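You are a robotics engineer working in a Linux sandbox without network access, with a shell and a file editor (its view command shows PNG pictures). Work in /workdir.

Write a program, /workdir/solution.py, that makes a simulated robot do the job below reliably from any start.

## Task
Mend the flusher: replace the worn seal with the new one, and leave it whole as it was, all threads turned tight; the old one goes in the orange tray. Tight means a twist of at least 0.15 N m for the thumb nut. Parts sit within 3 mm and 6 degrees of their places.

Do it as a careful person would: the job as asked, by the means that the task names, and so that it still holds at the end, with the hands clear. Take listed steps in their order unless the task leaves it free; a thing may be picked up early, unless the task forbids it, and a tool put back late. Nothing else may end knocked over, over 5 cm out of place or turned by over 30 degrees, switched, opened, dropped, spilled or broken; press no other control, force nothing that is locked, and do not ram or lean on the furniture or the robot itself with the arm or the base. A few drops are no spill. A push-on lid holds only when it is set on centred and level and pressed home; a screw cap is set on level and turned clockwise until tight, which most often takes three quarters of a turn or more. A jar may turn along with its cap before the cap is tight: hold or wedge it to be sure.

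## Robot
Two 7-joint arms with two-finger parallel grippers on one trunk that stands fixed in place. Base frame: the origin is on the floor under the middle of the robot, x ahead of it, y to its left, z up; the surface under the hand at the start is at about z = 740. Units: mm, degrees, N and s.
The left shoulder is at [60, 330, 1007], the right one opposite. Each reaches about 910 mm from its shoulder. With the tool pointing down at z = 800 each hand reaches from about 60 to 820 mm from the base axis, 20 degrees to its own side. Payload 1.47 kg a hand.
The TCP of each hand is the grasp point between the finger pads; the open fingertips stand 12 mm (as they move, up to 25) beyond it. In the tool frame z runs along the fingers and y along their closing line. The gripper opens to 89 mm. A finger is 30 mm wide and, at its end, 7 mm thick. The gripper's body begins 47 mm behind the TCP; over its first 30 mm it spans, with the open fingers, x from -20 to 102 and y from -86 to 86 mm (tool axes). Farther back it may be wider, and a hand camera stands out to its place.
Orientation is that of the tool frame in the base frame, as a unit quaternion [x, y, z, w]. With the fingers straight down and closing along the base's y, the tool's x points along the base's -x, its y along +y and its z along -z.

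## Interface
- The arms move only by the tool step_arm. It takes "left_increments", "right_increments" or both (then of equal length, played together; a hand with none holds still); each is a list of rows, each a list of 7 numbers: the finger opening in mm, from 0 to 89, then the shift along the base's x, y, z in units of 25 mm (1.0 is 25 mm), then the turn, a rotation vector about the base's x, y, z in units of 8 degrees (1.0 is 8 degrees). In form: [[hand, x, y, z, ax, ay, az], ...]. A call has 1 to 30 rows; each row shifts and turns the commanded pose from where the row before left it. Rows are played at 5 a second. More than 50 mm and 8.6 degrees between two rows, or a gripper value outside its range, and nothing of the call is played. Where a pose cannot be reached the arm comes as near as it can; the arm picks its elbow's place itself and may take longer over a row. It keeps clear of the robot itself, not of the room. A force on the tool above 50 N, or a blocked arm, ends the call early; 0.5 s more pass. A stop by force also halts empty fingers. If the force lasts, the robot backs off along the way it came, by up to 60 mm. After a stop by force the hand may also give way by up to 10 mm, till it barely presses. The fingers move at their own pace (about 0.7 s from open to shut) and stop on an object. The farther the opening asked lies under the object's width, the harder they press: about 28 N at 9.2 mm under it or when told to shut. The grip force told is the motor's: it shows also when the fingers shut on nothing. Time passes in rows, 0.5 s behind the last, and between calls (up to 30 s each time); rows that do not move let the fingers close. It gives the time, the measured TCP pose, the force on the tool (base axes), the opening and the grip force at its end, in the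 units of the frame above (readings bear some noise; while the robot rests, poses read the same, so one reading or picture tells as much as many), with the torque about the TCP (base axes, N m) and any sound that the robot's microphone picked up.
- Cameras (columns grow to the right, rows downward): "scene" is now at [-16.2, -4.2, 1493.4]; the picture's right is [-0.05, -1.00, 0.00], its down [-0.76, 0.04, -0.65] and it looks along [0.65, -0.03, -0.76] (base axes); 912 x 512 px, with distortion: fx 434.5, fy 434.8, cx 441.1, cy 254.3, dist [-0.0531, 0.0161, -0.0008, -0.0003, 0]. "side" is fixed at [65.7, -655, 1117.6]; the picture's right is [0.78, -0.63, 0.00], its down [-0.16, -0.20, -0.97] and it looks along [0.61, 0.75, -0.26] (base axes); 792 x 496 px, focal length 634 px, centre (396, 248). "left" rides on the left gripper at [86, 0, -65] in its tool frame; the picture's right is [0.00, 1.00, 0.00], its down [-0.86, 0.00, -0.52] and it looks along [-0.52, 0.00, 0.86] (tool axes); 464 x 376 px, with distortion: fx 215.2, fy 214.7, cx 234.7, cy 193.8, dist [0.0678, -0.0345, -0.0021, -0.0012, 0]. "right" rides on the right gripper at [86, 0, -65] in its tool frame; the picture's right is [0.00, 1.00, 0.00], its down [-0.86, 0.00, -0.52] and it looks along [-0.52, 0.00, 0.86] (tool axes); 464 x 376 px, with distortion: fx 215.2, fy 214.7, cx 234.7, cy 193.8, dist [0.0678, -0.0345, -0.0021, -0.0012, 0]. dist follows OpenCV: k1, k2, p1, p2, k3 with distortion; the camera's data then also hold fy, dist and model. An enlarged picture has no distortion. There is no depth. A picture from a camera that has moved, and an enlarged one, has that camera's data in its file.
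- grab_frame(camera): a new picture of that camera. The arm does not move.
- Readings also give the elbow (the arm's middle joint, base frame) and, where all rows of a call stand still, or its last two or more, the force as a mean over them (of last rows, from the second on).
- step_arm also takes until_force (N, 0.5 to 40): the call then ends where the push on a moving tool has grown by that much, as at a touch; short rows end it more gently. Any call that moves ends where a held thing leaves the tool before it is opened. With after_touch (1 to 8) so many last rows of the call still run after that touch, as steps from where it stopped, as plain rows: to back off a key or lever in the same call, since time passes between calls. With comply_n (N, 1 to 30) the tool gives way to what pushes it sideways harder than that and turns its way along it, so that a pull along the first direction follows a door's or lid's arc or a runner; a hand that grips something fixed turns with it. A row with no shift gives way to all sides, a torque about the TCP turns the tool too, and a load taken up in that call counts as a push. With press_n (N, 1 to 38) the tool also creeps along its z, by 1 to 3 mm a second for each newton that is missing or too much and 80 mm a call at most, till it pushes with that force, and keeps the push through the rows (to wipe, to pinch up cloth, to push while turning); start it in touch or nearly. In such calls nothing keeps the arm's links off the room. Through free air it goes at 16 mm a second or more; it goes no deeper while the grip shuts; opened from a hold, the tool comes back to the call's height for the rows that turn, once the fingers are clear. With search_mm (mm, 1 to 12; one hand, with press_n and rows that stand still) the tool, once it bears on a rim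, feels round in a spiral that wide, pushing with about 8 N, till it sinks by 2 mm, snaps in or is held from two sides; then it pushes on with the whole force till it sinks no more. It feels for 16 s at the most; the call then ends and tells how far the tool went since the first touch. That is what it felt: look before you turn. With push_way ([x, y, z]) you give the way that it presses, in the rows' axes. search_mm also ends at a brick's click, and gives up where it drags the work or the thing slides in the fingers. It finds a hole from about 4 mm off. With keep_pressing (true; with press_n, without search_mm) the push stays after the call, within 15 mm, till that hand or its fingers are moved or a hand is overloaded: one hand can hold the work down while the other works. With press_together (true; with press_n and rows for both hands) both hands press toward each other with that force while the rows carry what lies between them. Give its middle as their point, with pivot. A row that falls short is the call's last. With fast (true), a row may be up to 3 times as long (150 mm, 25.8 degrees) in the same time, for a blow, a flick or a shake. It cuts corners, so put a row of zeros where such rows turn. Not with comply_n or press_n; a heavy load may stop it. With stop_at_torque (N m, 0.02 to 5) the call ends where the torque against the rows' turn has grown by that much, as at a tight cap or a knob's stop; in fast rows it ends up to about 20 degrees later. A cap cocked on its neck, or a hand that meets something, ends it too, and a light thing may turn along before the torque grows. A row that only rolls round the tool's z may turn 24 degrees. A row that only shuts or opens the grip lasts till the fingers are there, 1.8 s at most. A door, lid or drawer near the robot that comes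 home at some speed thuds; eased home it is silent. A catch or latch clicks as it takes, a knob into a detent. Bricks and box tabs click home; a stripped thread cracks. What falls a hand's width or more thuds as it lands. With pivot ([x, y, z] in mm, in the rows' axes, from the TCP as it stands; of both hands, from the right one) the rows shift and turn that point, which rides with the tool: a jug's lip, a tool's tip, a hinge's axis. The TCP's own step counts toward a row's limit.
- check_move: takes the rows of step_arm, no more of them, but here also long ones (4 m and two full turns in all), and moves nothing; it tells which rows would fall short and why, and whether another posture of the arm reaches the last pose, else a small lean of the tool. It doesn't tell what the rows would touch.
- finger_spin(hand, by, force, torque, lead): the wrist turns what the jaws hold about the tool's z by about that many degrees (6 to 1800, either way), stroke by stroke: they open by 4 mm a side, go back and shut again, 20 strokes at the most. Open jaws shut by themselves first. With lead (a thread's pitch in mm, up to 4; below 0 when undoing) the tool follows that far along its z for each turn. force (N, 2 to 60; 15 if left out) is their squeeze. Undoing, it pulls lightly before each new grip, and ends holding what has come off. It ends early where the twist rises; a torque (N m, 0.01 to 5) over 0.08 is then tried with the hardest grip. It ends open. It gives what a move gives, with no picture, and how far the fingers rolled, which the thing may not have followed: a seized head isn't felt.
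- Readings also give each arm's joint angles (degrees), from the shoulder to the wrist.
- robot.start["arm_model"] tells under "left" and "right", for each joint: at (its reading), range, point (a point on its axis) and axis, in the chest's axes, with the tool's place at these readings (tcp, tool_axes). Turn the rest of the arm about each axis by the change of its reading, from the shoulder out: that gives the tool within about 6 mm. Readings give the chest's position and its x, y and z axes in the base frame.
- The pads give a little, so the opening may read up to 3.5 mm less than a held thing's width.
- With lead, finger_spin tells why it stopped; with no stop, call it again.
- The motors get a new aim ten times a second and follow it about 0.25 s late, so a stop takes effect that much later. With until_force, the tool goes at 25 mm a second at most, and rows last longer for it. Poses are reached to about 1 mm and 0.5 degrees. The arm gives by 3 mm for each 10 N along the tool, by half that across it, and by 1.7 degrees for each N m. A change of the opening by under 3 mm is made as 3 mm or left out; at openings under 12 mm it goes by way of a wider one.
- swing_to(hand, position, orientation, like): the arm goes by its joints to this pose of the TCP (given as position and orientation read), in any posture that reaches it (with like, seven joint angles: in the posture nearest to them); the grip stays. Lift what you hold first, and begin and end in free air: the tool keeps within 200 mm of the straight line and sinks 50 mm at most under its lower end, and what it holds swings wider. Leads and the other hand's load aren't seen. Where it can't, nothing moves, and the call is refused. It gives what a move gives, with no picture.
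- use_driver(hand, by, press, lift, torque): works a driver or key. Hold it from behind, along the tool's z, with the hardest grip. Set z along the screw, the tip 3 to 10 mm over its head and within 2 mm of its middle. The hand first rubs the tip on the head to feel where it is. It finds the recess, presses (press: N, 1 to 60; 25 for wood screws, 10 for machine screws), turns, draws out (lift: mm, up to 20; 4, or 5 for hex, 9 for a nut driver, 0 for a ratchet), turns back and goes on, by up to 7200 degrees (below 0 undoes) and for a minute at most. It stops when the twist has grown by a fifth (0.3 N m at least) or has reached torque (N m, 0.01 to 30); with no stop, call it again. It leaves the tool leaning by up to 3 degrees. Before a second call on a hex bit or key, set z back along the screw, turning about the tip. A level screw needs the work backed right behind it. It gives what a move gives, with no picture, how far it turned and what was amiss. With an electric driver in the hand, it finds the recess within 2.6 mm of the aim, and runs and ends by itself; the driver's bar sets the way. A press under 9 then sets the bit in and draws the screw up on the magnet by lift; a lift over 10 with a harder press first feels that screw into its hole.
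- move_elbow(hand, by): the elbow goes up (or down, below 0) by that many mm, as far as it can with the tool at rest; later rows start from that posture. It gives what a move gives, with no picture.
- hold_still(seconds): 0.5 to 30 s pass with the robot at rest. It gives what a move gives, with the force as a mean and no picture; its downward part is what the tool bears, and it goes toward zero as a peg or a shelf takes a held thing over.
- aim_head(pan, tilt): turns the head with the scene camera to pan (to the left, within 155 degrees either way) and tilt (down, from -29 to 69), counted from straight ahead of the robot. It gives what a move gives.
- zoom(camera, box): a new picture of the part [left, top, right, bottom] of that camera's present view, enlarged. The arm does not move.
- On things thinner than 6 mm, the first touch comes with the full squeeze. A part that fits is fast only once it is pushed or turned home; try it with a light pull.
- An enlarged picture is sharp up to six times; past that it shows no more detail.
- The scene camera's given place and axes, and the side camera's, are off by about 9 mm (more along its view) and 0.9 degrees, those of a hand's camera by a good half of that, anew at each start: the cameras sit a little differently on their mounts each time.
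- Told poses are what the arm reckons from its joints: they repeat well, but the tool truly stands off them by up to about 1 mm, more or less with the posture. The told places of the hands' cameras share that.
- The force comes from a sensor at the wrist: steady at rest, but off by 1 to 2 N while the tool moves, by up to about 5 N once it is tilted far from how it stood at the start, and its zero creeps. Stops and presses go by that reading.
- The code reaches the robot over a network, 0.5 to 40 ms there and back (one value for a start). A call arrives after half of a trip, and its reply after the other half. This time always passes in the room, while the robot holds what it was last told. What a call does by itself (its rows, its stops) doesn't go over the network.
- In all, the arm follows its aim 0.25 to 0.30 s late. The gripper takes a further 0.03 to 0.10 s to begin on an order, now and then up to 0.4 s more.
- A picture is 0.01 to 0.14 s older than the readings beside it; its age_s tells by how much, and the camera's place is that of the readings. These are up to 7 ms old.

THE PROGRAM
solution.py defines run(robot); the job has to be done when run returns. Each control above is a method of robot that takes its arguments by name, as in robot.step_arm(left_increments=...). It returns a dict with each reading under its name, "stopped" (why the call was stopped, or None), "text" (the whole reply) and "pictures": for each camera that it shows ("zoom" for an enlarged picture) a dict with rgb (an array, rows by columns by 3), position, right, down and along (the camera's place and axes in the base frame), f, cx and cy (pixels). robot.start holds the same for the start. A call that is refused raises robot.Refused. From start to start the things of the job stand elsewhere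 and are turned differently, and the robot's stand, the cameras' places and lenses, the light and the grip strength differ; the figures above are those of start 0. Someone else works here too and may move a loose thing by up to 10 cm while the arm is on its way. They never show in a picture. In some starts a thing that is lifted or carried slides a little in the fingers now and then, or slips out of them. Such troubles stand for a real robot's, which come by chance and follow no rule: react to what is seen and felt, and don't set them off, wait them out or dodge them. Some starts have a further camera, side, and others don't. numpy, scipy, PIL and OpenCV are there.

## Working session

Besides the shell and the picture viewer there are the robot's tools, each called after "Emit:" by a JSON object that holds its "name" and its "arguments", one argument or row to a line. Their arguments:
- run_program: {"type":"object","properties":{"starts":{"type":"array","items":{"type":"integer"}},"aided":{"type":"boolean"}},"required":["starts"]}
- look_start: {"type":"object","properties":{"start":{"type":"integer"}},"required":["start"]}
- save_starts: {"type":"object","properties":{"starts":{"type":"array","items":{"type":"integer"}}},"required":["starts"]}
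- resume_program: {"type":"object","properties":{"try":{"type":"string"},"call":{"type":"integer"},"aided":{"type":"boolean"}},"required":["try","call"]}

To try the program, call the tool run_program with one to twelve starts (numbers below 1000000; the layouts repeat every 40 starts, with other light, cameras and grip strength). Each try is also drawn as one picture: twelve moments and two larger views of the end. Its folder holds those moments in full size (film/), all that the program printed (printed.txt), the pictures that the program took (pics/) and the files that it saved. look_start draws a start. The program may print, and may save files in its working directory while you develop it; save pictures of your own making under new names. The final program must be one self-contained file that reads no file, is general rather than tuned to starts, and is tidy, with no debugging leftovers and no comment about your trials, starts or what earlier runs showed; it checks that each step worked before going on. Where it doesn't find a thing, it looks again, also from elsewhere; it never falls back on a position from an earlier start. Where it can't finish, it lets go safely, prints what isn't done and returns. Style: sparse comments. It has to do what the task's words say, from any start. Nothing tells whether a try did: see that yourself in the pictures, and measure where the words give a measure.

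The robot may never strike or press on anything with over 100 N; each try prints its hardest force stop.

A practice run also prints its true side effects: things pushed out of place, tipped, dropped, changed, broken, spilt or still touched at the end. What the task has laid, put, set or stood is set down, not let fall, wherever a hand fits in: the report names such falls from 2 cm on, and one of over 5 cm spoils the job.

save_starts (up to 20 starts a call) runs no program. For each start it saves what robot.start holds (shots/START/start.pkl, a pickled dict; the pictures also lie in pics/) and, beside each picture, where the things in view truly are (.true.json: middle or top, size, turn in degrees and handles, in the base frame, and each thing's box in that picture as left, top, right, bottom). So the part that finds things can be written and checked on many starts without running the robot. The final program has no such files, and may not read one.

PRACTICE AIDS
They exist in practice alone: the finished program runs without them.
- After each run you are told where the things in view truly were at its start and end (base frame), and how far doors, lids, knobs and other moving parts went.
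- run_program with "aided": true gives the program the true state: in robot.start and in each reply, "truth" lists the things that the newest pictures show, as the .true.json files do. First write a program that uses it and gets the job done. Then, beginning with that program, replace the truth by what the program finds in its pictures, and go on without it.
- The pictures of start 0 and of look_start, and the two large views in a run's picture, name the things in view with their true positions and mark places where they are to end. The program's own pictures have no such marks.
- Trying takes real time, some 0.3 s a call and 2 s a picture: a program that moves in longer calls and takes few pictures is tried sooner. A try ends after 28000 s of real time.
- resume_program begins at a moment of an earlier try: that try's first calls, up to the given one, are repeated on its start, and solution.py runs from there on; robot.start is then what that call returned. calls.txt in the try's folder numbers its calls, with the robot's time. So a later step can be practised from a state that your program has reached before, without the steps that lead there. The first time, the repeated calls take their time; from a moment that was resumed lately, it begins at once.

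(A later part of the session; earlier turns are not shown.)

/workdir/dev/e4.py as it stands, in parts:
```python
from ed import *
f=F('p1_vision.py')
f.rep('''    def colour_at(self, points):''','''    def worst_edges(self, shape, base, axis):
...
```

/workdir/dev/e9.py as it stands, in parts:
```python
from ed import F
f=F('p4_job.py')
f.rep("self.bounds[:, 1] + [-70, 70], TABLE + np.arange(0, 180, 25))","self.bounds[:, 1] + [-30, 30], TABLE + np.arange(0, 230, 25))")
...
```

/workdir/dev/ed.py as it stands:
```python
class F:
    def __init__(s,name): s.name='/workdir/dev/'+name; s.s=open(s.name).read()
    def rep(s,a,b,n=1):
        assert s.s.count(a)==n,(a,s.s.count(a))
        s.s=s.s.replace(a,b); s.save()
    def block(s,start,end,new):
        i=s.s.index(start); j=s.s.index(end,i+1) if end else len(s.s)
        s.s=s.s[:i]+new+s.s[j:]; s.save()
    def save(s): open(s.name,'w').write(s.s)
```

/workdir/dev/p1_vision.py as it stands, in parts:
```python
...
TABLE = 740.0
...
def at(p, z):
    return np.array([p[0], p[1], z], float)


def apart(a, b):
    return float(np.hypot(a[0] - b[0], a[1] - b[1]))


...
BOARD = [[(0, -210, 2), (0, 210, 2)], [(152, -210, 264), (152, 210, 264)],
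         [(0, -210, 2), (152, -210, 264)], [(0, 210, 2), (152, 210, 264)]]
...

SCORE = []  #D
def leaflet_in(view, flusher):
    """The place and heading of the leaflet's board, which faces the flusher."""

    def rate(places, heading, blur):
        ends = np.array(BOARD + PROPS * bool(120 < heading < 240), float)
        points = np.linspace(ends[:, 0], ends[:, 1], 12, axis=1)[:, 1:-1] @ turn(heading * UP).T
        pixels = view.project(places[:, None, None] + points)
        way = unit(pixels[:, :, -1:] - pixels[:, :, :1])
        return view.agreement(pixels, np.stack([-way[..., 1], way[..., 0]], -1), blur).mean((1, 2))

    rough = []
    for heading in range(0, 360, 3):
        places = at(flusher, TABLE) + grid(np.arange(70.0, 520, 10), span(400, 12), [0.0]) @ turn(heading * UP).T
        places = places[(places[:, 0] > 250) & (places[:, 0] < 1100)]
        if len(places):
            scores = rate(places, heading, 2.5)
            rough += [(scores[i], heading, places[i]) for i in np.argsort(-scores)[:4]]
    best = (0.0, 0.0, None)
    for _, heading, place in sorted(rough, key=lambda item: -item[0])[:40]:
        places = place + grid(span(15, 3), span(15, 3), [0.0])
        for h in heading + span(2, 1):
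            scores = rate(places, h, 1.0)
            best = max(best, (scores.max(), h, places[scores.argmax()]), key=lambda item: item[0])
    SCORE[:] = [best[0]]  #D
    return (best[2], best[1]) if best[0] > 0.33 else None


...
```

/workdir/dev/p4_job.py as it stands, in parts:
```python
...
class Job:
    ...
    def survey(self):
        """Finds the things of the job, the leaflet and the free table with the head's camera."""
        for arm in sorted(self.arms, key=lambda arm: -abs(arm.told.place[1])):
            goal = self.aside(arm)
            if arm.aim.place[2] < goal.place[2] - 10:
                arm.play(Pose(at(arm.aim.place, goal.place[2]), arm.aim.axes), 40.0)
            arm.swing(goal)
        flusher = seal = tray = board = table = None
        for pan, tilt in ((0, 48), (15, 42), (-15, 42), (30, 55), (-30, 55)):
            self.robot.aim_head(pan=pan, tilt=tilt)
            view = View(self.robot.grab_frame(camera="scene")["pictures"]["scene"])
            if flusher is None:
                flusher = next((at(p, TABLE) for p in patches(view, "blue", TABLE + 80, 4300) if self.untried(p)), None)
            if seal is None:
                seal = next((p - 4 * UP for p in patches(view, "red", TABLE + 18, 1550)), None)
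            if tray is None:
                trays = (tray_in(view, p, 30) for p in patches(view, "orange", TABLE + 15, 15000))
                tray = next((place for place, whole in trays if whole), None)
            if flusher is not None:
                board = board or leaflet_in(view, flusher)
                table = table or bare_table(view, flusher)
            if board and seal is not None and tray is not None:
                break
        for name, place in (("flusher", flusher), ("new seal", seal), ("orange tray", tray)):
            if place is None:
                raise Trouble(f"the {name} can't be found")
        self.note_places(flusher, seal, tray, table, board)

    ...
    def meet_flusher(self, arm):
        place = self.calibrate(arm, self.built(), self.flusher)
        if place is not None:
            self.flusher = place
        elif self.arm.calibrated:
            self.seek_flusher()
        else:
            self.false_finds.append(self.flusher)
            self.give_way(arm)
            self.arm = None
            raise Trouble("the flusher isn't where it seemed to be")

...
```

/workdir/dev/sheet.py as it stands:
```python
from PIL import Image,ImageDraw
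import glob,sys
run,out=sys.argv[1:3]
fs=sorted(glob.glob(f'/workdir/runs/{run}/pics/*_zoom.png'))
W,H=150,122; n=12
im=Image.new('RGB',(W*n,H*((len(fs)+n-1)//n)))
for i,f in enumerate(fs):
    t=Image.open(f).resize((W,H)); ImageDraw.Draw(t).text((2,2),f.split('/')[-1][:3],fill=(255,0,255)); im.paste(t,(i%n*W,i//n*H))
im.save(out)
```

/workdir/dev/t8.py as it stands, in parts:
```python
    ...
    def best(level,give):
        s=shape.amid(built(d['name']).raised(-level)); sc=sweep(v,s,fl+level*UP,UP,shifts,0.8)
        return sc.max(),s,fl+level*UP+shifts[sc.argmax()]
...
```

```bash
cd /workdir/dev; PYTHONPATH=. python3 - <<'E'
from ed import F
f=F('p1_vision.py')
f.rep("    SCORE[:] = [best[0]]  #D\n","")
f.rep("SCORE = []  #D\n","")
f.rep("PROPS * bool(120 < heading < 240)","PROPS if 120 < heading < 240 else BOARD")
f=F('p4_job.py')
f.rep('"blue", TABLE + 80, 4300)','"blue", TABLE + 68, 4300)')
f.rep('''        if place is not None:
            self.flusher = place
        elif self.arm.calibrated:''','''        if place is not None:
            if apart(place, self.flusher) < 50:
                # the head's camera is off by about as much for the leaflet
                self.leaflet = self.leaflet + at(place - self.flusher, 0)
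            self.flusher = place
        elif self.arm.calibrated:''')
E
sed -n '/^# the edges of the leaflet/,/^def bare/p' p1_vision.py; python3 dry.py "[130,133,154,155,158,120]" | cut -c1-100; python3 build.py
```

```text
# the edges of the leaflet's leaning board, and those of its stand, which show from behind
BOARD = [[(0, -210, 2), (0, 210, 2)], [(152, -210, 264), (152, 210, 264)],
         [(0, -210, 2), (152, -210, 264)], [(0, 210, 2), (152, 210, 264)]]
PROPS = [[(193, -210, 2), (193, 210, 2)], [(20, -210, 2), (193, -210, 2)], [(20, 210, 2), (193, 210, 2)],
         [(187, -126, 2), (109, -126, 185)], [(187, 126, 2), (109, 126, 185)]]


def leaflet_in(view, flusher):
    """The place and heading of the leaflet's board, which faces the flusher."""

    def rate(places, heading, blur):
        ends = np.array(BOARD + PROPS if 120 < heading < 240 else BOARD, float)
        points = np.linspace(ends[:, 0], ends[:, 1], 12, axis=1)[:, 1:-1] @ turn(heading * UP).T
        pixels = view.project(places[:, None, None] + points)
        way = unit(pixels[:, :, -1:] - pixels[:, :, :1])
        return view.agreement(pixels, np.stack([-way[..., 1], way[..., 0]], -1), blur).mean((1, 2))

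    rough = []
    for heading in range(0, 360, 3):
        places = at(flusher, TABLE) + grid(np.arange(70.0, 520, 10), span(400, 12), [0.0]) @ turn(heading * UP).T
        places = places[(places[:, 0] > 250) & (places[:, 0] < 1100)]
        if len(places):
            scores = rate(places, heading, 2.5)
            rough += [(scores[i], heading, places[i]) for i in np.argsort(-scores)[:4]]
    best = (0.0, 0.0, None)
    for _, heading, place in sorted(rough, key=lambda item: -item[0])[:40]:
        places = place + grid(span(15, 3), span(15, 3), [0.0])
        for h in heading + span(2, 1):
            scores = rate(places, h, 1.0)
            best = max(best, (scores.max(), h, places[scores.argmax()]), key=lambda item: item[0])
    return (best[2], best[1]) if best[0] > 0.33 else None


def bare_table(view, near):
130/0 ok picks 12 len 14 cpu 4 []
133/0 ok picks 12 len 14 cpu 3 []
154/0 ok picks 12 len 15 cpu 4 []
155/0 ok picks 12 len 15 cpu 2 []
158/0 ok picks 12 len 15 cpu 3 []
120/0 ok picks 12 len 11 cpu 3 []
1860 lines
```

Emit:
{"name": "run_program", "arguments": {
  "starts": [354,194,155,235,315,50,173,158],
  "aided": true
}}

```text
start 354: the program ran to its end; ended at 1016 s after 472 calls; force stops 0; side effects: none; picture: runs/062_start354/film.png
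truly, at the start (base frame, mm): valve seat middle [662.0, -174.0, 813.0], turned 117.0 degrees; new seal middle [633.0, -403.0, 757.0], turned 84.0 degrees; valve cage middle [662.0, -174.0, 816.0], turned 117.0 degrees; thumb nut middle [662.0, -174.0, 864.0], turned 117.0 degrees; rod cap middle [662.0, -174.0, 884.0], turned 117.0 degrees; worn seal middle [662.0, -174.0, 793.0], turned 117.0 degrees; orange tray top [627.0, 151.0, 744.0], turned 116.0 degrees; flusher leaflet middle [422.0, -182.0, 873.0], turned 92.0 degrees; scrap tray middle [627.0, 151.0, 752.0], turned 116.0 degrees
truly, at the end (base frame, mm): valve seat middle [661.0, -174.0, 813.0], turned 115.0 degrees; new seal middle [661.0, -173.0, 793.0], turned 114.0 degrees; float middle [661.0, -173.0, 826.0], turned 114.0 degrees; valve cage middle [661.0, -173.0, 816.0], turned 113.0 degrees; thumb nut middle [661.0, -174.0, 864.0], turned 99.0 degrees; rod cap middle [661.0, -174.0, 884.0], turned 118.0 degrees; worn seal middle [628.0, 154.0, 747.0], turned 162.0 degrees; orange tray top [627.0, 151.0, 744.0], turned 116.0 degrees; flusher leaflet middle [422.0, -182.0, 873.0], turned 92.0 degrees
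The thumb nut is tight at 0.34 N m.

start 194: the program ran to its end; ended at 1024 s after 488 calls; force stops 0; side effects: none; picture: runs/062_start194/film.png
truly, at the start (base frame, mm): valve seat middle [662.0, -174.0, 813.0], turned 117.0 degrees; new seal middle [633.0, -403.0, 757.0], turned 84.0 degrees; valve cage middle [662.0, -174.0, 816.0], turned 117.0 degrees; thumb nut middle [662.0, -174.0, 864.0], turned 117.0 degrees; rod cap middle [662.0, -174.0, 884.0], turned 117.0 degrees; worn seal middle [662.0, -174.0, 793.0], turned 117.0 degrees; orange tray top [627.0, 151.0, 744.0], turned 116.0 degrees; flusher leaflet middle [422.0, -182.0, 873.0], turned 92.0 degrees; spares tray middle [633.0, -403.0, 749.0], turned 84.0 degrees
truly, at the end (base frame, mm): valve seat middle [661.0, -175.0, 813.0], turned 117.0 degrees; new seal middle [662.0, -175.0, 793.0], turned 105.0 degrees; valve cage middle [662.0, -175.0, 816.0], turned -179.0 degrees; thumb nut middle [661.0, -175.0, 864.0], turned 111.0 degrees; rod cap middle [661.0, -175.0, 884.0], turned 119.0 degrees; worn seal middle [629.0, 154.0, 747.0], turned 141.0 degrees; orange tray top [627.0, 151.0, 744.0], turned 116.0 degrees; flusher leaflet middle [422.0, -182.0, 873.0], turned 92.0 degrees
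The thumb nut is tight at 0.31 N m.

start 155: the program ran to its end; ended at 1039 s after 499 calls; force stops 0; side effects: none; picture: runs/062_start155/film.png
truly, at the start (base frame, mm): valve seat middle [664.0, -158.0, 813.0], turned 113.0 degrees; new seal middle [619.0, -388.0, 757.0], turned 74.0 degrees; valve cage middle [664.0, -158.0, 816.0], turned 113.0 degrees; thumb nut middle [664.0, -158.0, 864.0], turned 113.0 degrees; rod cap middle [664.0, -158.0, 884.0], turned 113.0 degrees; worn seal middle [664.0, -158.0, 793.0], turned 113.0 degrees; orange tray top [600.0, 199.0, 744.0], turned 77.0 degrees; flusher leaflet middle [420.0, -157.0, 873.0], turned 92.0 degrees
truly, at the end (base frame, mm): valve seat middle [664.0, -158.0, 813.0], turned 113.0 degrees; new seal middle [665.0, -158.0, 793.0], turned 95.0 degrees; float middle [666.0, -158.0, 826.0], turned 114.0 degrees; valve cage middle [665.0, -158.0, 816.0], turned 113.0 degrees; thumb nut middle [664.0, -158.0, 864.0], turned 107.0 degrees; rod cap middle [664.0, -158.0, 884.0], turned 115.0 degrees; worn seal middle [601.0, 203.0, 747.0], turned 159.0 degrees; orange tray top [600.0, 199.0, 744.0], turned 77.0 degrees; flusher leaflet middle [420.0, -157.0, 873.0], turned 92.0 degrees
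Trying again: the lift tube isn't where it was.
The thumb nut is tight at 0.31 N m.

start 235: the program ran to its end; ended at 1006 s after 462 calls; force stops 0; side effects: none; picture: runs/062_start235/film.png
truly, at the start (base frame, mm): valve seat middle [664.0, -158.0, 813.0], turned 113.0 degrees; new seal middle [619.0, -388.0, 757.0], turned 74.0 degrees; lift tube middle [664.0, -158.0, 823.0], turned 113.0 degrees; valve cage middle [664.0, -158.0, 816.0], turned 113.0 degrees; thumb nut middle [664.0, -158.0, 864.0], turned 113.0 degrees; rod cap middle [664.0, -158.0, 884.0], turned 113.0 degrees; worn seal middle [664.0, -158.0, 793.0], turned 113.0 degrees; orange tray top [600.0, 199.0, 744.0], turned 77.0 degrees; flusher leaflet middle [420.0, -157.0, 873.0], turned 92.0 degrees; spares tray middle [619.0, -388.0, 749.0], turned 74.0 degrees; scrap tray middle [600.0, 199.0, 752.0], turned 77.0 degrees
truly, at the end (base frame, mm): valve seat middle [664.0, -158.0, 813.0], turned 113.0 degrees; new seal middle [665.0, -158.0, 793.0], turned 71.0 degrees; lift tube middle [664.0, -158.0, 823.0], turned 116.0 degrees; valve cage middle [665.0, -158.0, 816.0], turned 115.0 degrees; thumb nut middle [664.0, -158.0, 864.0], turned 109.0 degrees; rod cap middle [664.0, -158.0, 884.0], turned 114.0 degrees; worn seal middle [601.0, 201.0, 747.0], turned 158.0 degrees; orange tray top [600.0, 199.0, 744.0], turned 77.0 degrees; flusher leaflet middle [420.0, -157.0, 873.0], turned 92.0 degrees
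The thumb nut is tight at 0.31 N m.

start 315: the program ran to its end; ended at 1033 s after 498 calls; force stops 0; side effects: none; picture: runs/062_start315/film.png
truly, at the start (base frame, mm): valve seat middle [665.0, -158.0, 813.0], turned 113.0 degrees; new seal middle [619.0, -388.0, 757.0], turned 74.0 degrees; valve cage middle [665.0, -158.0, 816.0], turned 113.0 degrees; thumb nut middle [665.0, -158.0, 864.0], turned 113.0 degrees; rod cap middle [665.0, -158.0, 884.0], turned 113.0 degrees; worn seal middle [665.0, -158.0, 793.0], turned 113.0 degrees; orange tray top [600.0, 199.0, 744.0], turned 77.0 degrees; flusher leaflet middle [420.0, -156.0, 873.0], turned 92.0 degrees; scrap tray middle [600.0, 199.0, 752.0], turned 77.0 degrees
truly, at the end (base frame, mm): valve seat middle [664.0, -158.0, 813.0], turned 113.0 degrees; new seal middle [664.0, -159.0, 793.0], turned 96.0 degrees; lift tube middle [664.0, -158.0, 823.0], turned 114.0 degrees; valve cage middle [665.0, -158.0, 816.0], turned 117.0 degrees; thumb nut middle [664.0, -158.0, 864.0], turned 68.0 degrees; rod cap middle [664.0, -158.0, 884.0], turned 114.0 degrees; worn seal middle [600.0, 202.0, 747.0], turned 148.0 degrees; orange tray top [600.0, 199.0, 744.0], turned 77.0 degrees; flusher leaflet middle [420.0, -156.0, 873.0], turned 92.0 degrees
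The thumb nut is tight at 0.33 N m.

start 50: the program ran to its end; ended at 980 s after 459 calls; force stops 0; side effects: none; picture: runs/062_start50/film.png
truly, at the start (base frame, mm): valve seat middle [699.0, -96.0, 813.0], turned 108.0 degrees; new seal middle [742.0, -518.0, 757.0], turned 88.0 degrees; valve cage middle [699.0, -96.0, 816.0], turned 108.0 degrees; thumb nut middle [699.0, -96.0, 864.0], turned 108.0 degrees; rod cap middle [699.0, -96.0, 884.0], turned 108.0 degrees; worn seal middle [699.0, -96.0, 793.0], turned 108.0 degrees; orange tray top [686.0, 121.0, 744.0], turned 100.0 degrees; flusher leaflet middle [443.0, -158.0, 873.0], turned 93.0 degrees
truly, at the end (base frame, mm): valve seat middle [699.0, -96.0, 813.0], turned 110.0 degrees; new seal middle [699.0, -96.0, 793.0], turned 145.0 degrees; valve cage middle [699.0, -96.0, 816.0], turned 109.0 degrees; thumb nut middle [699.0, -96.0, 864.0], turned 113.0 degrees; rod cap middle [699.0, -96.0, 884.0], turned 109.0 degrees; worn seal middle [686.0, 125.0, 747.0], turned 124.0 degrees; orange tray top [686.0, 121.0, 744.0], turned 100.0 degrees; flusher leaflet middle [443.0, -158.0, 873.0], turned 93.0 degrees
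The thumb nut is tight at 0.30 N m.

start 173: the program ran to its end; ended at 1001 s after 472 calls; force stops 0; side effects: none; picture: runs/062_start173/film.png
truly, at the start (base frame, mm): valve seat middle [656.0, -115.0, 813.0], turned 146.0 degrees; new seal middle [699.0, -523.0, 757.0], turned 97.0 degrees; valve cage middle [656.0, -115.0, 816.0], turned 146.0 degrees; thumb nut middle [656.0, -115.0, 864.0], turned 146.0 degrees; rod cap middle [656.0, -115.0, 884.0], turned 146.0 degrees; worn seal middle [656.0, -115.0, 793.0], turned 146.0 degrees; orange tray top [653.0, 106.0, 744.0], turned 81.0 degrees; flusher leaflet middle [447.0, -141.0, 873.0], turned 89.0 degrees; scrap tray middle [653.0, 106.0, 752.0], turned 81.0 degrees
truly, at the end (base frame, mm): valve seat middle [656.0, -115.0, 813.0], turned 146.0 degrees; new seal middle [656.0, -115.0, 793.0], turned 156.0 degrees; valve cage middle [657.0, -115.0, 816.0], turned 145.0 degrees; thumb nut middle [656.0, -115.0, 864.0], turned 143.0 degrees; rod cap middle [656.0, -115.0, 884.0], turned 145.0 degrees; worn seal middle [656.0, 110.0, 747.0], turned 163.0 degrees; orange tray top [653.0, 106.0, 744.0], turned 81.0 degrees
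Trying again: the lift tube isn't in the hand.
The thumb nut is tight at 0.33 N m.

start 158: the program ran to its end; ended at 1006 s after 490 calls; force stops 0; side effects: none; picture: runs/062_start158/film.png
truly, at the start (base frame, mm): valve seat middle [709.0, -134.0, 813.0], turned 49.0 degrees; new seal middle [628.0, -584.0, 757.0], turned 102.0 degrees; valve cage middle [709.0, -134.0, 816.0], turned 49.0 degrees; thumb nut middle [709.0, -134.0, 864.0], turned 49.0 degrees; rod cap middle [709.0, -134.0, 884.0], turned 49.0 degrees; worn seal middle [709.0, -134.0, 793.0], turned 49.0 degrees; orange tray top [702.0, 121.0, 744.0], turned 74.0 degrees; flusher leaflet middle [435.0, -219.0, 873.0], turned 88.0 degrees; spares tray middle [628.0, -584.0, 749.0], turned 102.0 degrees
truly, at the end (base frame, mm): valve seat middle [709.0, -134.0, 813.0], turned 49.0 degrees; new seal middle [709.0, -133.0, 793.0], turned 142.0 degrees; valve cage middle [708.0, -133.0, 816.0], turned 20.0 degrees; thumb nut middle [709.0, -134.0, 864.0], turned 36.0 degrees; rod cap middle [709.0, -134.0, 884.0], turned 50.0 degrees; worn seal middle [701.0, 122.0, 747.0], turned 67.0 degrees; orange tray top [703.0, 121.0, 744.0], turned 74.0 degrees; flusher leaflet middle [435.0, -219.0, 873.0], turned 88.0 degrees
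The thumb nut is tight at 0.30 N m.
```

```bash
cd /workdir/dev; python3 build.py final; awk 'length>120{print FILENAME": "FNR": "length}' ../solution.py; grep -n "#D\|[^.]log(\|keep(\|err(\|SCORE" ../solution.py; cp ../solution.py final_063.py
```

```text
1731 lines
```

Emit:
{"name": "run_program", "arguments": {
  "starts": [364,365,366,367,368,369,370,371,372,373,374,375]
}}

```text
start 364: the program ran to its end; ended at 959 s after 452 calls; force stops 0; side effects: none; picture: runs/063_start364/film.png
truly, at the start (base frame, mm): valve seat middle [499.0, 89.0, 813.0], turned -127.0 degrees; new seal middle [592.0, 313.0, 757.0], turned -89.0 degrees; valve cage middle [499.0, 89.0, 816.0], turned -127.0 degrees; thumb nut middle [499.0, 89.0, 864.0], turned -127.0 degrees; rod cap middle [499.0, 89.0, 884.0], turned -127.0 degrees; worn seal middle [499.0, 89.0, 793.0], turned -127.0 degrees; orange tray top [609.0, -265.0, 744.0], turned -92.0 degrees; scrap tray middle [609.0, -265.0, 752.0], turned -92.0 degrees; spares tray middle [592.0, 313.0, 749.0], turned -89.0 degrees
truly, at the end (base frame, mm): valve seat middle [498.0, 89.0, 813.0], turned -128.0 degrees; new seal middle [498.0, 89.0, 793.0], turned -113.0 degrees; valve cage middle [498.0, 89.0, 816.0], turned -132.0 degrees; thumb nut middle [498.0, 89.0, 864.0], turned -132.0 degrees; rod cap middle [498.0, 89.0, 884.0], turned -130.0 degrees; worn seal middle [610.0, -263.0, 747.0], turned -128.0 degrees; orange tray top [608.0, -266.0, 744.0], turned -92.0 degrees
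The thumb nut is tight at 0.31 N m.

start 365: the program ran to its end; ended at 946 s after 454 calls; force stops 0; side effects: none; picture: runs/063_start365/film.png
truly, at the start (base frame, mm): valve seat middle [492.0, 195.0, 813.0], turned -118.0 degrees; new seal middle [669.0, 330.0, 757.0], turned -113.0 degrees; valve cage middle [492.0, 195.0, 816.0], turned -118.0 degrees; thumb nut middle [492.0, 195.0, 864.0], turned -118.0 degrees; rod cap middle [492.0, 195.0, 884.0], turned -118.0 degrees; worn seal middle [492.0, 195.0, 793.0], turned -118.0 degrees; orange tray top [667.0, -206.0, 744.0], turned -116.0 degrees
truly, at the end (base frame, mm): valve seat middle [491.0, 195.0, 813.0], turned -117.0 degrees; new seal middle [491.0, 195.0, 793.0], turned -110.0 degrees; valve cage middle [491.0, 196.0, 816.0], turned -117.0 degrees; thumb nut middle [491.0, 195.0, 864.0], turned -120.0 degrees; rod cap middle [491.0, 195.0, 884.0], turned -121.0 degrees; worn seal middle [668.0, -203.0, 747.0], turned -141.0 degrees; orange tray top [667.0, -206.0, 744.0], turned -116.0 degrees
The thumb nut is tight at 0.33 N m.

start 366: the program ran to its end; ended at 1068 s after 501 calls; force stops 0; side effects: none; picture: runs/063_start366/film.png
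truly, at the start (base frame, mm): valve seat middle [547.0, 66.0, 813.0], turned -111.0 degrees; new seal middle [738.0, 477.0, 757.0], turned -103.0 degrees; valve cage middle [547.0, 66.0, 816.0], turned -111.0 degrees; thumb nut middle [547.0, 66.0, 864.0], turned -111.0 degrees; rod cap middle [547.0, 66.0, 884.0], turned -111.0 degrees; worn seal middle [547.0, 66.0, 793.0], turned -111.0 degrees; orange tray top [771.0, -133.0, 744.0], turned -103.0 degrees
truly, at the end (base frame, mm): valve seat middle [546.0, 67.0, 813.0], turned -115.0 degrees; new seal middle [547.0, 66.0, 793.0], turned -139.0 degrees; valve cage middle [546.0, 67.0, 816.0], turned -111.0 degrees; thumb nut middle [546.0, 67.0, 864.0], turned -118.0 degrees; rod cap middle [546.0, 67.0, 884.0], turned -108.0 degrees; worn seal middle [772.0, -132.0, 747.0], turned -83.0 degrees; orange tray top [771.0, -133.0, 744.0], turned -103.0 degrees
Trying again: the lift tube isn't in the hand.
The thumb nut is tight at 0.33 N m.

start 367: the program ran to its end; ended at 979 s after 461 calls; force stops 0; side effects: none; picture: runs/063_start367/film.png
truly, at the start (base frame, mm): valve seat middle [692.0, 177.0, 813.0], turned -116.0 degrees; new seal middle [653.0, 378.0, 757.0], turned -91.0 degrees; valve cage middle [692.0, 177.0, 816.0], turned -116.0 degrees; thumb nut middle [692.0, 177.0, 864.0], turned -116.0 degrees; rod cap middle [692.0, 177.0, 884.0], turned -116.0 degrees; worn seal middle [692.0, 177.0, 793.0], turned -116.0 degrees; orange tray top [610.0, -221.0, 744.0], turned -117.0 degrees
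truly, at the end (base frame, mm): valve seat middle [691.0, 177.0, 813.0], turned -120.0 degrees; new seal middle [691.0, 177.0, 793.0], turned -114.0 degrees; valve cage middle [692.0, 177.0, 816.0], turned -119.0 degrees; thumb nut middle [691.0, 177.0, 864.0], turned -127.0 degrees; rod cap middle [691.0, 177.0, 884.0], turned -117.0 degrees; worn seal middle [611.0, -220.0, 747.0], turned -131.0 degrees; orange tray top [610.0, -222.0, 744.0], turned -117.0 degrees
The thumb nut is tight at 0.35 N m.

start 368: the program ran to its end; ended at 957 s after 465 calls; force stops 0; side effects: none; picture: runs/063_start368/film.png
truly, at the start (base frame, mm): valve seat middle [718.0, 231.0, 813.0], turned -94.0 degrees; new seal middle [652.0, 395.0, 757.0], turned -68.0 degrees; valve cage middle [718.0, 231.0, 816.0], turned -94.0 degrees; thumb nut middle [718.0, 231.0, 864.0], turned -94.0 degrees; rod cap middle [718.0, 231.0, 884.0], turned -94.0 degrees; worn seal middle [718.0, 231.0, 793.0], turned -94.0 degrees; orange tray top [652.0, -124.0, 744.0], turned -111.0 degrees; scrap tray middle [652.0, -124.0, 752.0], turned -111.0 degrees; spares tray middle [652.0, 395.0, 749.0], turned -68.0 degrees
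truly, at the end (base frame, mm): valve seat middle [718.0, 232.0, 813.0], turned -95.0 degrees; new seal middle [718.0, 231.0, 793.0], turned -62.0 degrees; valve cage middle [718.0, 232.0, 816.0], turned -95.0 degrees; thumb nut middle [718.0, 232.0, 864.0], turned -96.0 degrees; rod cap middle [718.0, 232.0, 884.0], turned -94.0 degrees; worn seal middle [651.0, -122.0, 747.0], turned -97.0 degrees; orange tray top [652.0, -125.0, 744.0], turned -111.0 degrees
The thumb nut is tight at 0.32 N m.

start 369: the program ran to its end; ended at 941 s after 446 calls; force stops 0; side effects: none; picture: runs/063_start369/film.png
truly, at the start (base frame, mm): valve seat middle [568.0, 302.0, 813.0], turned -140.0 degrees; new seal middle [637.0, 471.0, 757.0], turned -97.0 degrees; valve cage middle [568.0, 302.0, 816.0], turned -140.0 degrees; thumb nut middle [568.0, 302.0, 864.0], turned -140.0 degrees; rod cap middle [568.0, 302.0, 884.0], turned -140.0 degrees; worn seal middle [568.0, 302.0, 793.0], turned -140.0 degrees; orange tray top [596.0, -110.0, 744.0], turned -62.0 degrees; scrap tray middle [596.0, -110.0, 752.0], turned -62.0 degrees
truly, at the end (base frame, mm): valve seat middle [569.0, 302.0, 813.0], turned -143.0 degrees; new seal middle [569.0, 302.0, 793.0], turned -98.0 degrees; valve cage middle [569.0, 302.0, 816.0], turned -143.0 degrees; thumb nut middle [569.0, 302.0, 864.0], turned -150.0 degrees; rod cap middle [569.0, 302.0, 884.0], turned -144.0 degrees; worn seal middle [597.0, -107.0, 747.0], turned -180.0 degrees; orange tray top [596.0, -110.0, 744.0], turned -62.0 degrees
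The thumb nut is tight at 0.32 N m.

start 370: the program ran to its end; ended at 1017 s after 473 calls; force stops 0; side effects: none; picture: runs/063_start370/film.png
truly, at the start (base frame, mm): valve seat middle [699.0, -96.0, 813.0], turned 108.0 degrees; new seal middle [742.0, -518.0, 757.0], turned 88.0 degrees; valve cage middle [699.0, -96.0, 816.0], turned 108.0 degrees; thumb nut middle [699.0, -96.0, 864.0], turned 108.0 degrees; rod cap middle [699.0, -96.0, 884.0], turned 108.0 degrees; worn seal middle [699.0, -96.0, 793.0], turned 108.0 degrees; orange tray top [686.0, 121.0, 744.0], turned 100.0 degrees; flusher leaflet middle [443.0, -158.0, 873.0], turned 93.0 degrees
truly, at the end (base frame, mm): valve seat middle [699.0, -96.0, 813.0], turned 104.0 degrees; new seal middle [699.0, -96.0, 793.0], turned 120.0 degrees; valve cage middle [699.0, -96.0, 816.0], turned 130.0 degrees; thumb nut middle [699.0, -96.0, 864.0], turned 107.0 degrees; rod cap middle [699.0, -96.0, 884.0], turned 108.0 degrees; worn seal middle [687.0, 125.0, 747.0], turned 124.0 degrees; orange tray top [686.0, 121.0, 744.0], turned 100.0 degrees; flusher leaflet middle [443.0, -158.0, 873.0], turned 93.0 degrees
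truly, parts that move: green mailer left inner wall turns from 90 (shut) to 0 (open) degrees: 0 at the start, 0 to 0 on the way, 0 at the end; green mailer left wall top turns from 90 (shut) to 0 (open) degrees: 0 at the start, 0 to 0 on the way, 0 at the end; green mailer left outer wall turns from 90 (shut) to 0 (open) degrees: -0 at the start, -0 to -0 on the way, -0 at the end
Trying again: the float isn't in the hand.
The thumb nut is tight at 0.31 N m.

start 371: the program ran to its end; ended at 920 s after 432 calls; force stops 0; side effects: none; picture: runs/063_start371/film.png
truly, at the start (base frame, mm): valve seat middle [534.0, 312.0, 813.0], turned -97.0 degrees; new seal middle [634.0, 465.0, 757.0], turned -115.0 degrees; valve cage middle [534.0, 312.0, 816.0], turned -97.0 degrees; thumb nut middle [534.0, 312.0, 864.0], turned -97.0 degrees; rod cap middle [534.0, 312.0, 884.0], turned -97.0 degrees; worn seal middle [534.0, 312.0, 793.0], turned -97.0 degrees; orange tray top [653.0, -104.0, 744.0], turned -116.0 degrees; spares tray middle [634.0, 465.0, 749.0], turned -115.0 degrees
truly, at the end (base frame, mm): valve seat middle [534.0, 312.0, 813.0], turned -95.0 degrees; valve cage middle [534.0, 313.0, 816.0], turned -95.0 degrees; thumb nut middle [534.0, 312.0, 864.0], turned -93.0 degrees; rod cap middle [534.0, 312.0, 884.0], turned -99.0 degrees; worn seal middle [653.0, -102.0, 747.0], turned -133.0 degrees; orange tray top [653.0, -104.0, 744.0], turned -116.0 degrees
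The thumb nut is tight at 0.30 N m.

start 372: the program ran to its end; ended at 1048 s after 525 calls; force stops 0; side effects: none; picture: runs/063_start372/film.png
truly, at the start (base frame, mm): valve seat middle [625.0, 112.0, 813.0], turned -137.0 degrees; new seal middle [681.0, 300.0, 757.0], turned -102.0 degrees; valve cage middle [625.0, 112.0, 816.0], turned -137.0 degrees; thumb nut middle [625.0, 112.0, 864.0], turned -137.0 degrees; rod cap middle [625.0, 112.0, 884.0], turned -137.0 degrees; worn seal middle [625.0, 112.0, 793.0], turned -137.0 degrees; orange tray top [650.0, -279.0, 744.0], turned -110.0 degrees; spares tray middle [681.0, 300.0, 749.0], turned -102.0 degrees
truly, at the end (base frame, mm): valve seat middle [625.0, 111.0, 813.0], turned -139.0 degrees; new seal middle [625.0, 111.0, 793.0], turned -125.0 degrees; valve cage middle [626.0, 111.0, 816.0], turned -140.0 degrees; thumb nut middle [625.0, 111.0, 864.0], turned -148.0 degrees; rod cap middle [625.0, 111.0, 884.0], turned -135.0 degrees; worn seal middle [651.0, -278.0, 747.0], turned 159.0 degrees; orange tray top [650.0, -279.0, 744.0], turned -110.0 degrees
The thumb nut is tight at 0.32 N m.

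start 373: the program ran to its end; ended at 1033 s after 500 calls; force stops 0; side effects: none; picture: runs/063_start373/film.png
truly, at the start (base frame, mm): valve seat middle [656.0, -115.0, 813.0], turned 146.0 degrees; new seal middle [699.0, -523.0, 757.0], turned 97.0 degrees; valve cage middle [656.0, -115.0, 816.0], turned 146.0 degrees; thumb nut middle [656.0, -115.0, 864.0], turned 146.0 degrees; rod cap middle [656.0, -115.0, 884.0], turned 146.0 degrees; worn seal middle [656.0, -115.0, 793.0], turned 146.0 degrees; orange tray top [653.0, 106.0, 744.0], turned 81.0 degrees; flusher leaflet middle [447.0, -141.0, 873.0], turned 89.0 degrees; scrap tray middle [653.0, 106.0, 752.0], turned 81.0 degrees
truly, at the end (base frame, mm): valve seat middle [656.0, -115.0, 813.0], turned 146.0 degrees; new seal middle [656.0, -115.0, 793.0], turned 157.0 degrees; valve cage middle [657.0, -115.0, 816.0], turned 146.0 degrees; thumb nut middle [656.0, -115.0, 864.0], turned 142.0 degrees; rod cap middle [656.0, -115.0, 884.0], turned 145.0 degrees; worn seal middle [655.0, 110.0, 747.0], turned 165.0 degrees; orange tray top [653.0, 106.0, 744.0], turned 81.0 degrees
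The thumb nut is tight at 0.31 N m.

start 374: the program ran to its end; ended at 970 s after 454 calls; force stops 0; side effects: none; picture: runs/063_start374/film.png
truly, at the start (base frame, mm): valve seat middle [643.0, 248.0, 813.0], turned -82.0 degrees; new seal middle [676.0, 409.0, 757.0], turned -73.0 degrees; valve cage middle [643.0, 248.0, 816.0], turned -82.0 degrees; thumb nut middle [643.0, 248.0, 864.0], turned -82.0 degrees; rod cap middle [643.0, 248.0, 884.0], turned -82.0 degrees; worn seal middle [643.0, 248.0, 793.0], turned -82.0 degrees; orange tray top [682.0, -179.0, 744.0], turned -122.0 degrees
truly, at the end (base frame, mm): valve seat middle [642.0, 248.0, 813.0], turned -82.0 degrees; new seal middle [643.0, 248.0, 793.0], turned -49.0 degrees; valve cage middle [642.0, 248.0, 816.0], turned -94.0 degrees; thumb nut middle [642.0, 248.0, 864.0], turned -104.0 degrees; rod cap middle [642.0, 248.0, 884.0], turned -81.0 degrees; worn seal middle [683.0, -176.0, 747.0], turned -112.0 degrees; orange tray top [683.0, -179.0, 744.0], turned -122.0 degrees
Trying again: the valve cage isn't where it was.
The thumb nut is tight at 0.34 N m.

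start 375: the program ran to its end; ended at 936 s after 454 calls; force stops 0; side effects: none; picture: runs/063_start375/film.png
truly, at the start (base frame, mm): valve seat middle [546.0, 134.0, 813.0], turned -102.0 degrees; new seal middle [671.0, 541.0, 757.0], turned -93.0 degrees; valve cage middle [546.0, 134.0, 816.0], turned -102.0 degrees; thumb nut middle [546.0, 134.0, 864.0], turned -102.0 degrees; rod cap middle [546.0, 134.0, 884.0], turned -102.0 degrees; worn seal middle [546.0, 134.0, 793.0], turned -102.0 degrees; orange tray top [605.0, -114.0, 744.0], turned -73.0 degrees; scrap tray middle [605.0, -114.0, 752.0], turned -73.0 degrees
truly, at the end (base frame, mm): valve seat middle [545.0, 134.0, 813.0], turned -104.0 degrees; new seal middle [545.0, 133.0, 793.0], turned -135.0 degrees; valve cage middle [545.0, 134.0, 816.0], turned -104.0 degrees; thumb nut middle [545.0, 134.0, 864.0], turned -105.0 degrees; rod cap middle [545.0, 134.0, 884.0], turned -100.0 degrees; worn seal middle [605.0, -113.0, 747.0], turned -97.0 degrees; orange tray top [606.0, -114.0, 744.0], turned -73.0 degrees
The thumb nut is tight at 0.30 N m.
```

```bash
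cd /workdir/dev; for s in 366 370 371; do python3 sheet.py 063_start$s m$s.png; done
```

```text
(no output)
```

View /workdir/dev/m366.png

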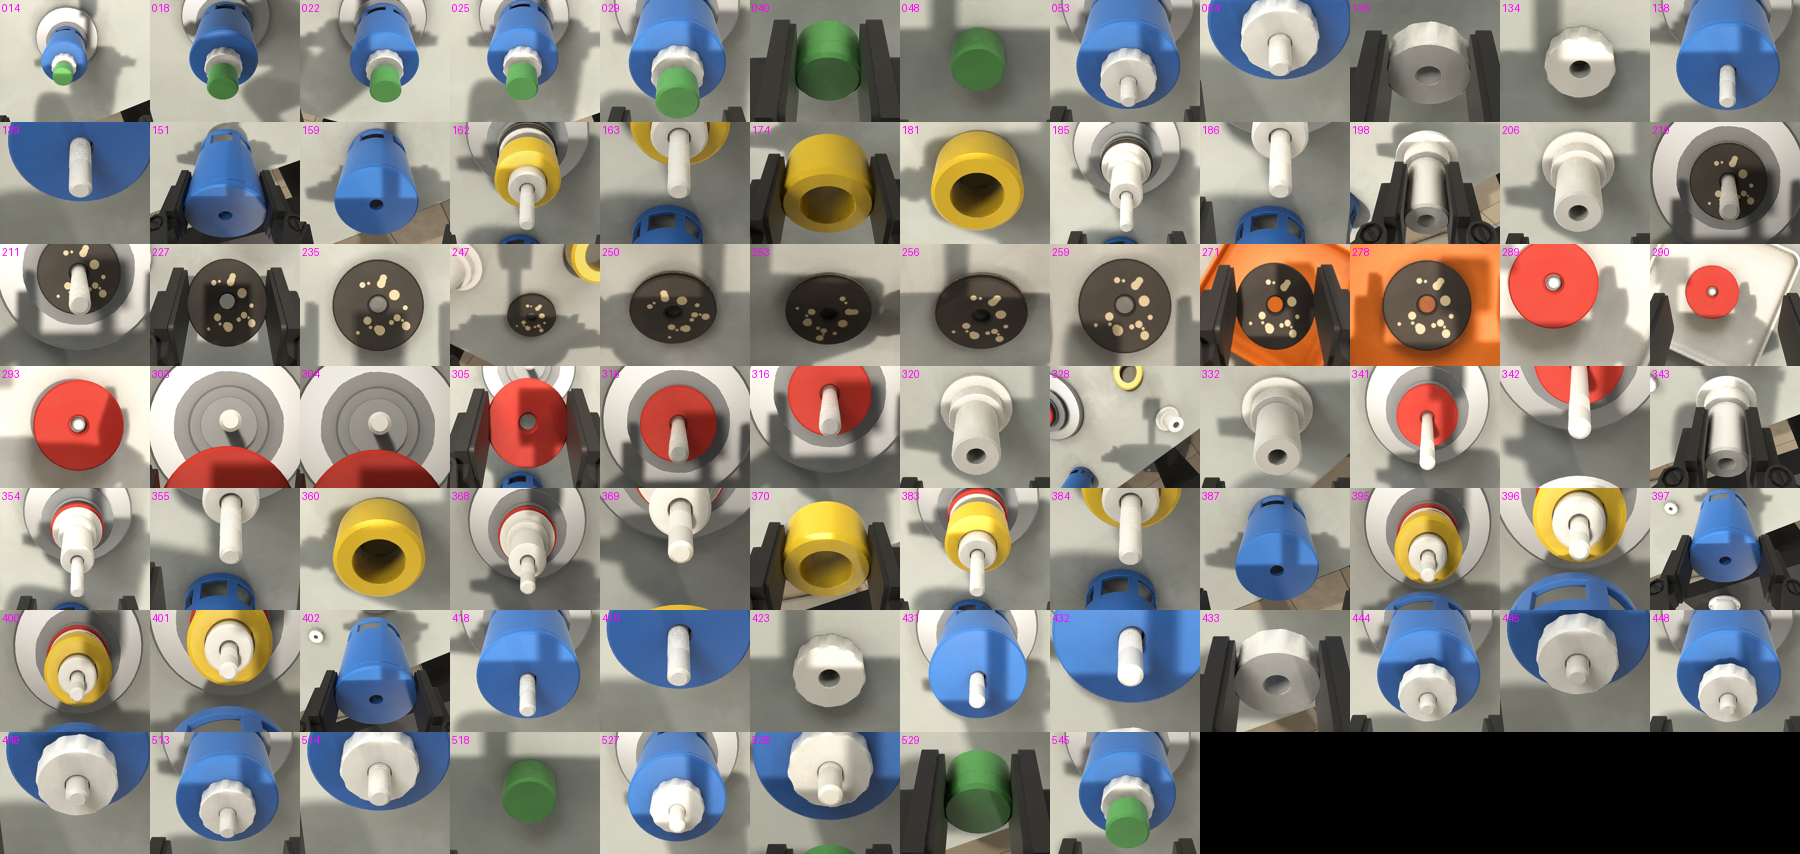

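View /workdir/dev/m370.png

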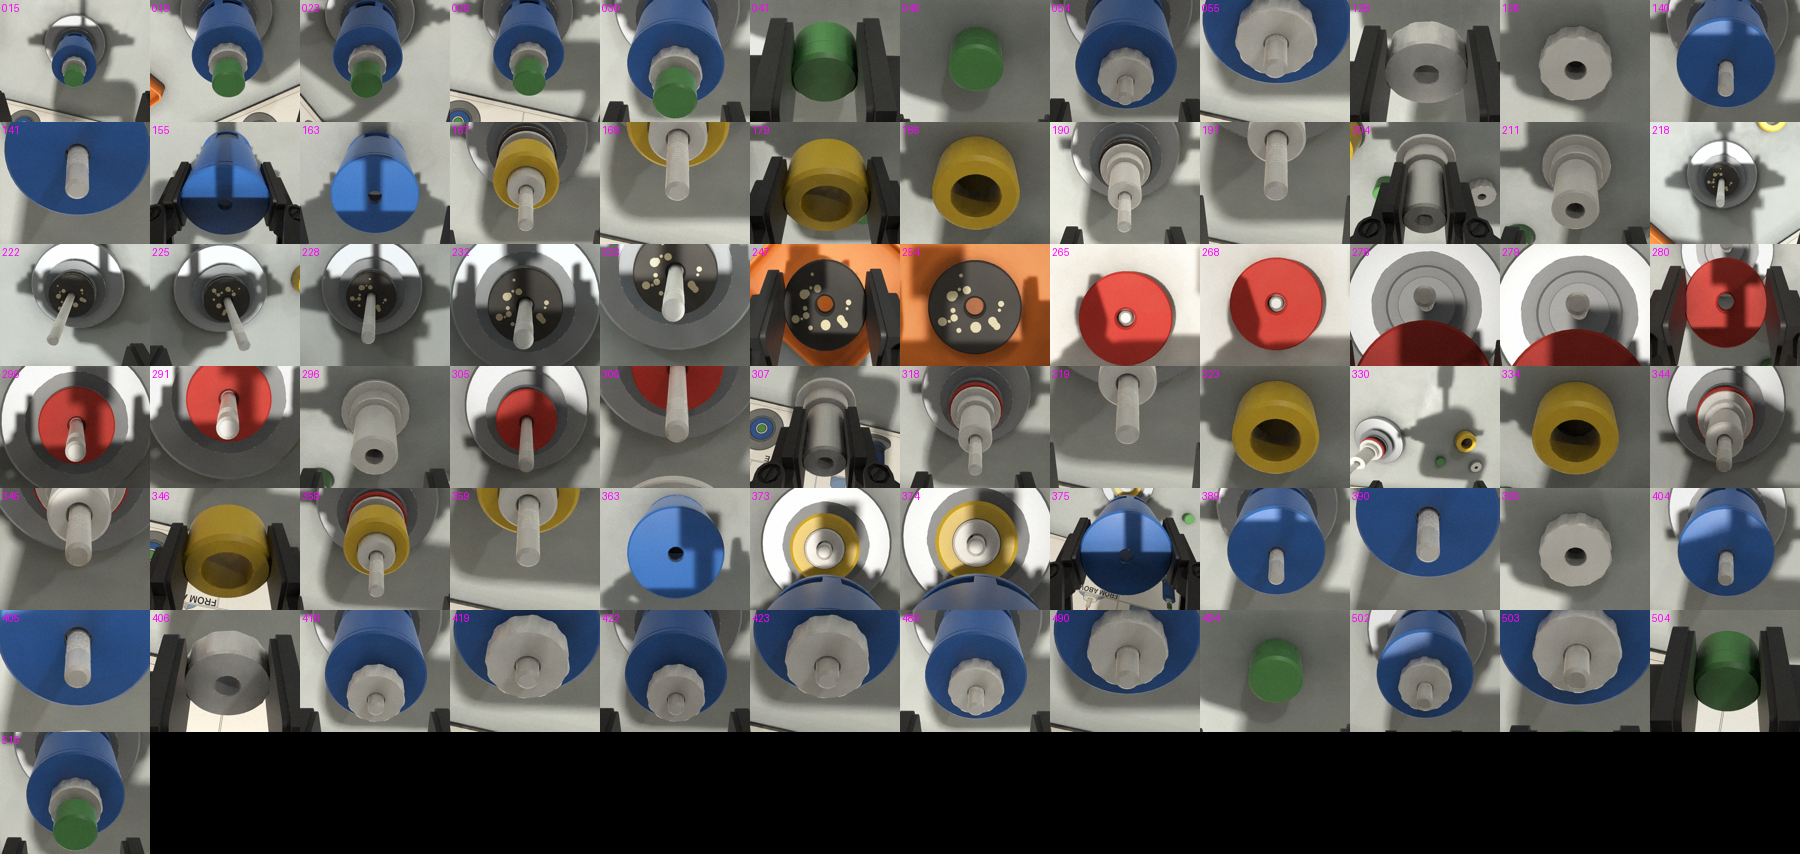

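View /workdir/dev/m371.png

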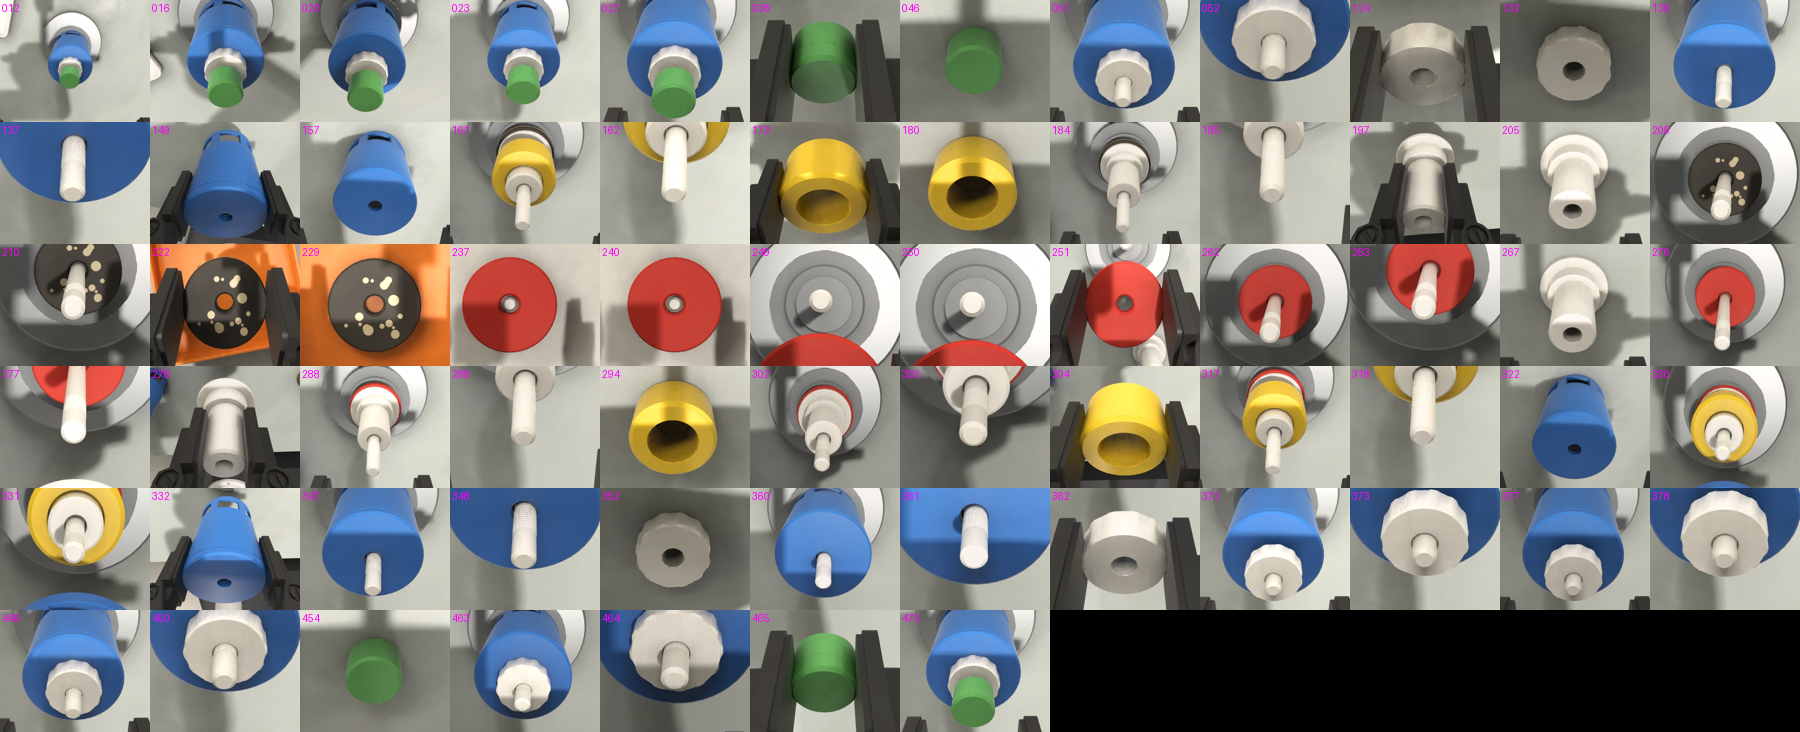

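```bash
cd /workdir; cmp solution.py dev/final_063.py && echo same; wc -l solution.py; python3 -m py_compile solution.py && echo compiled; ls; ls -d */ | head -20
```

```text
same
1730 solution.py
compiled
__pycache__
dev
pics
runs
shots
solution.py
start0
__pycache__/
dev/
pics/
runs/
shots/
start0/
```

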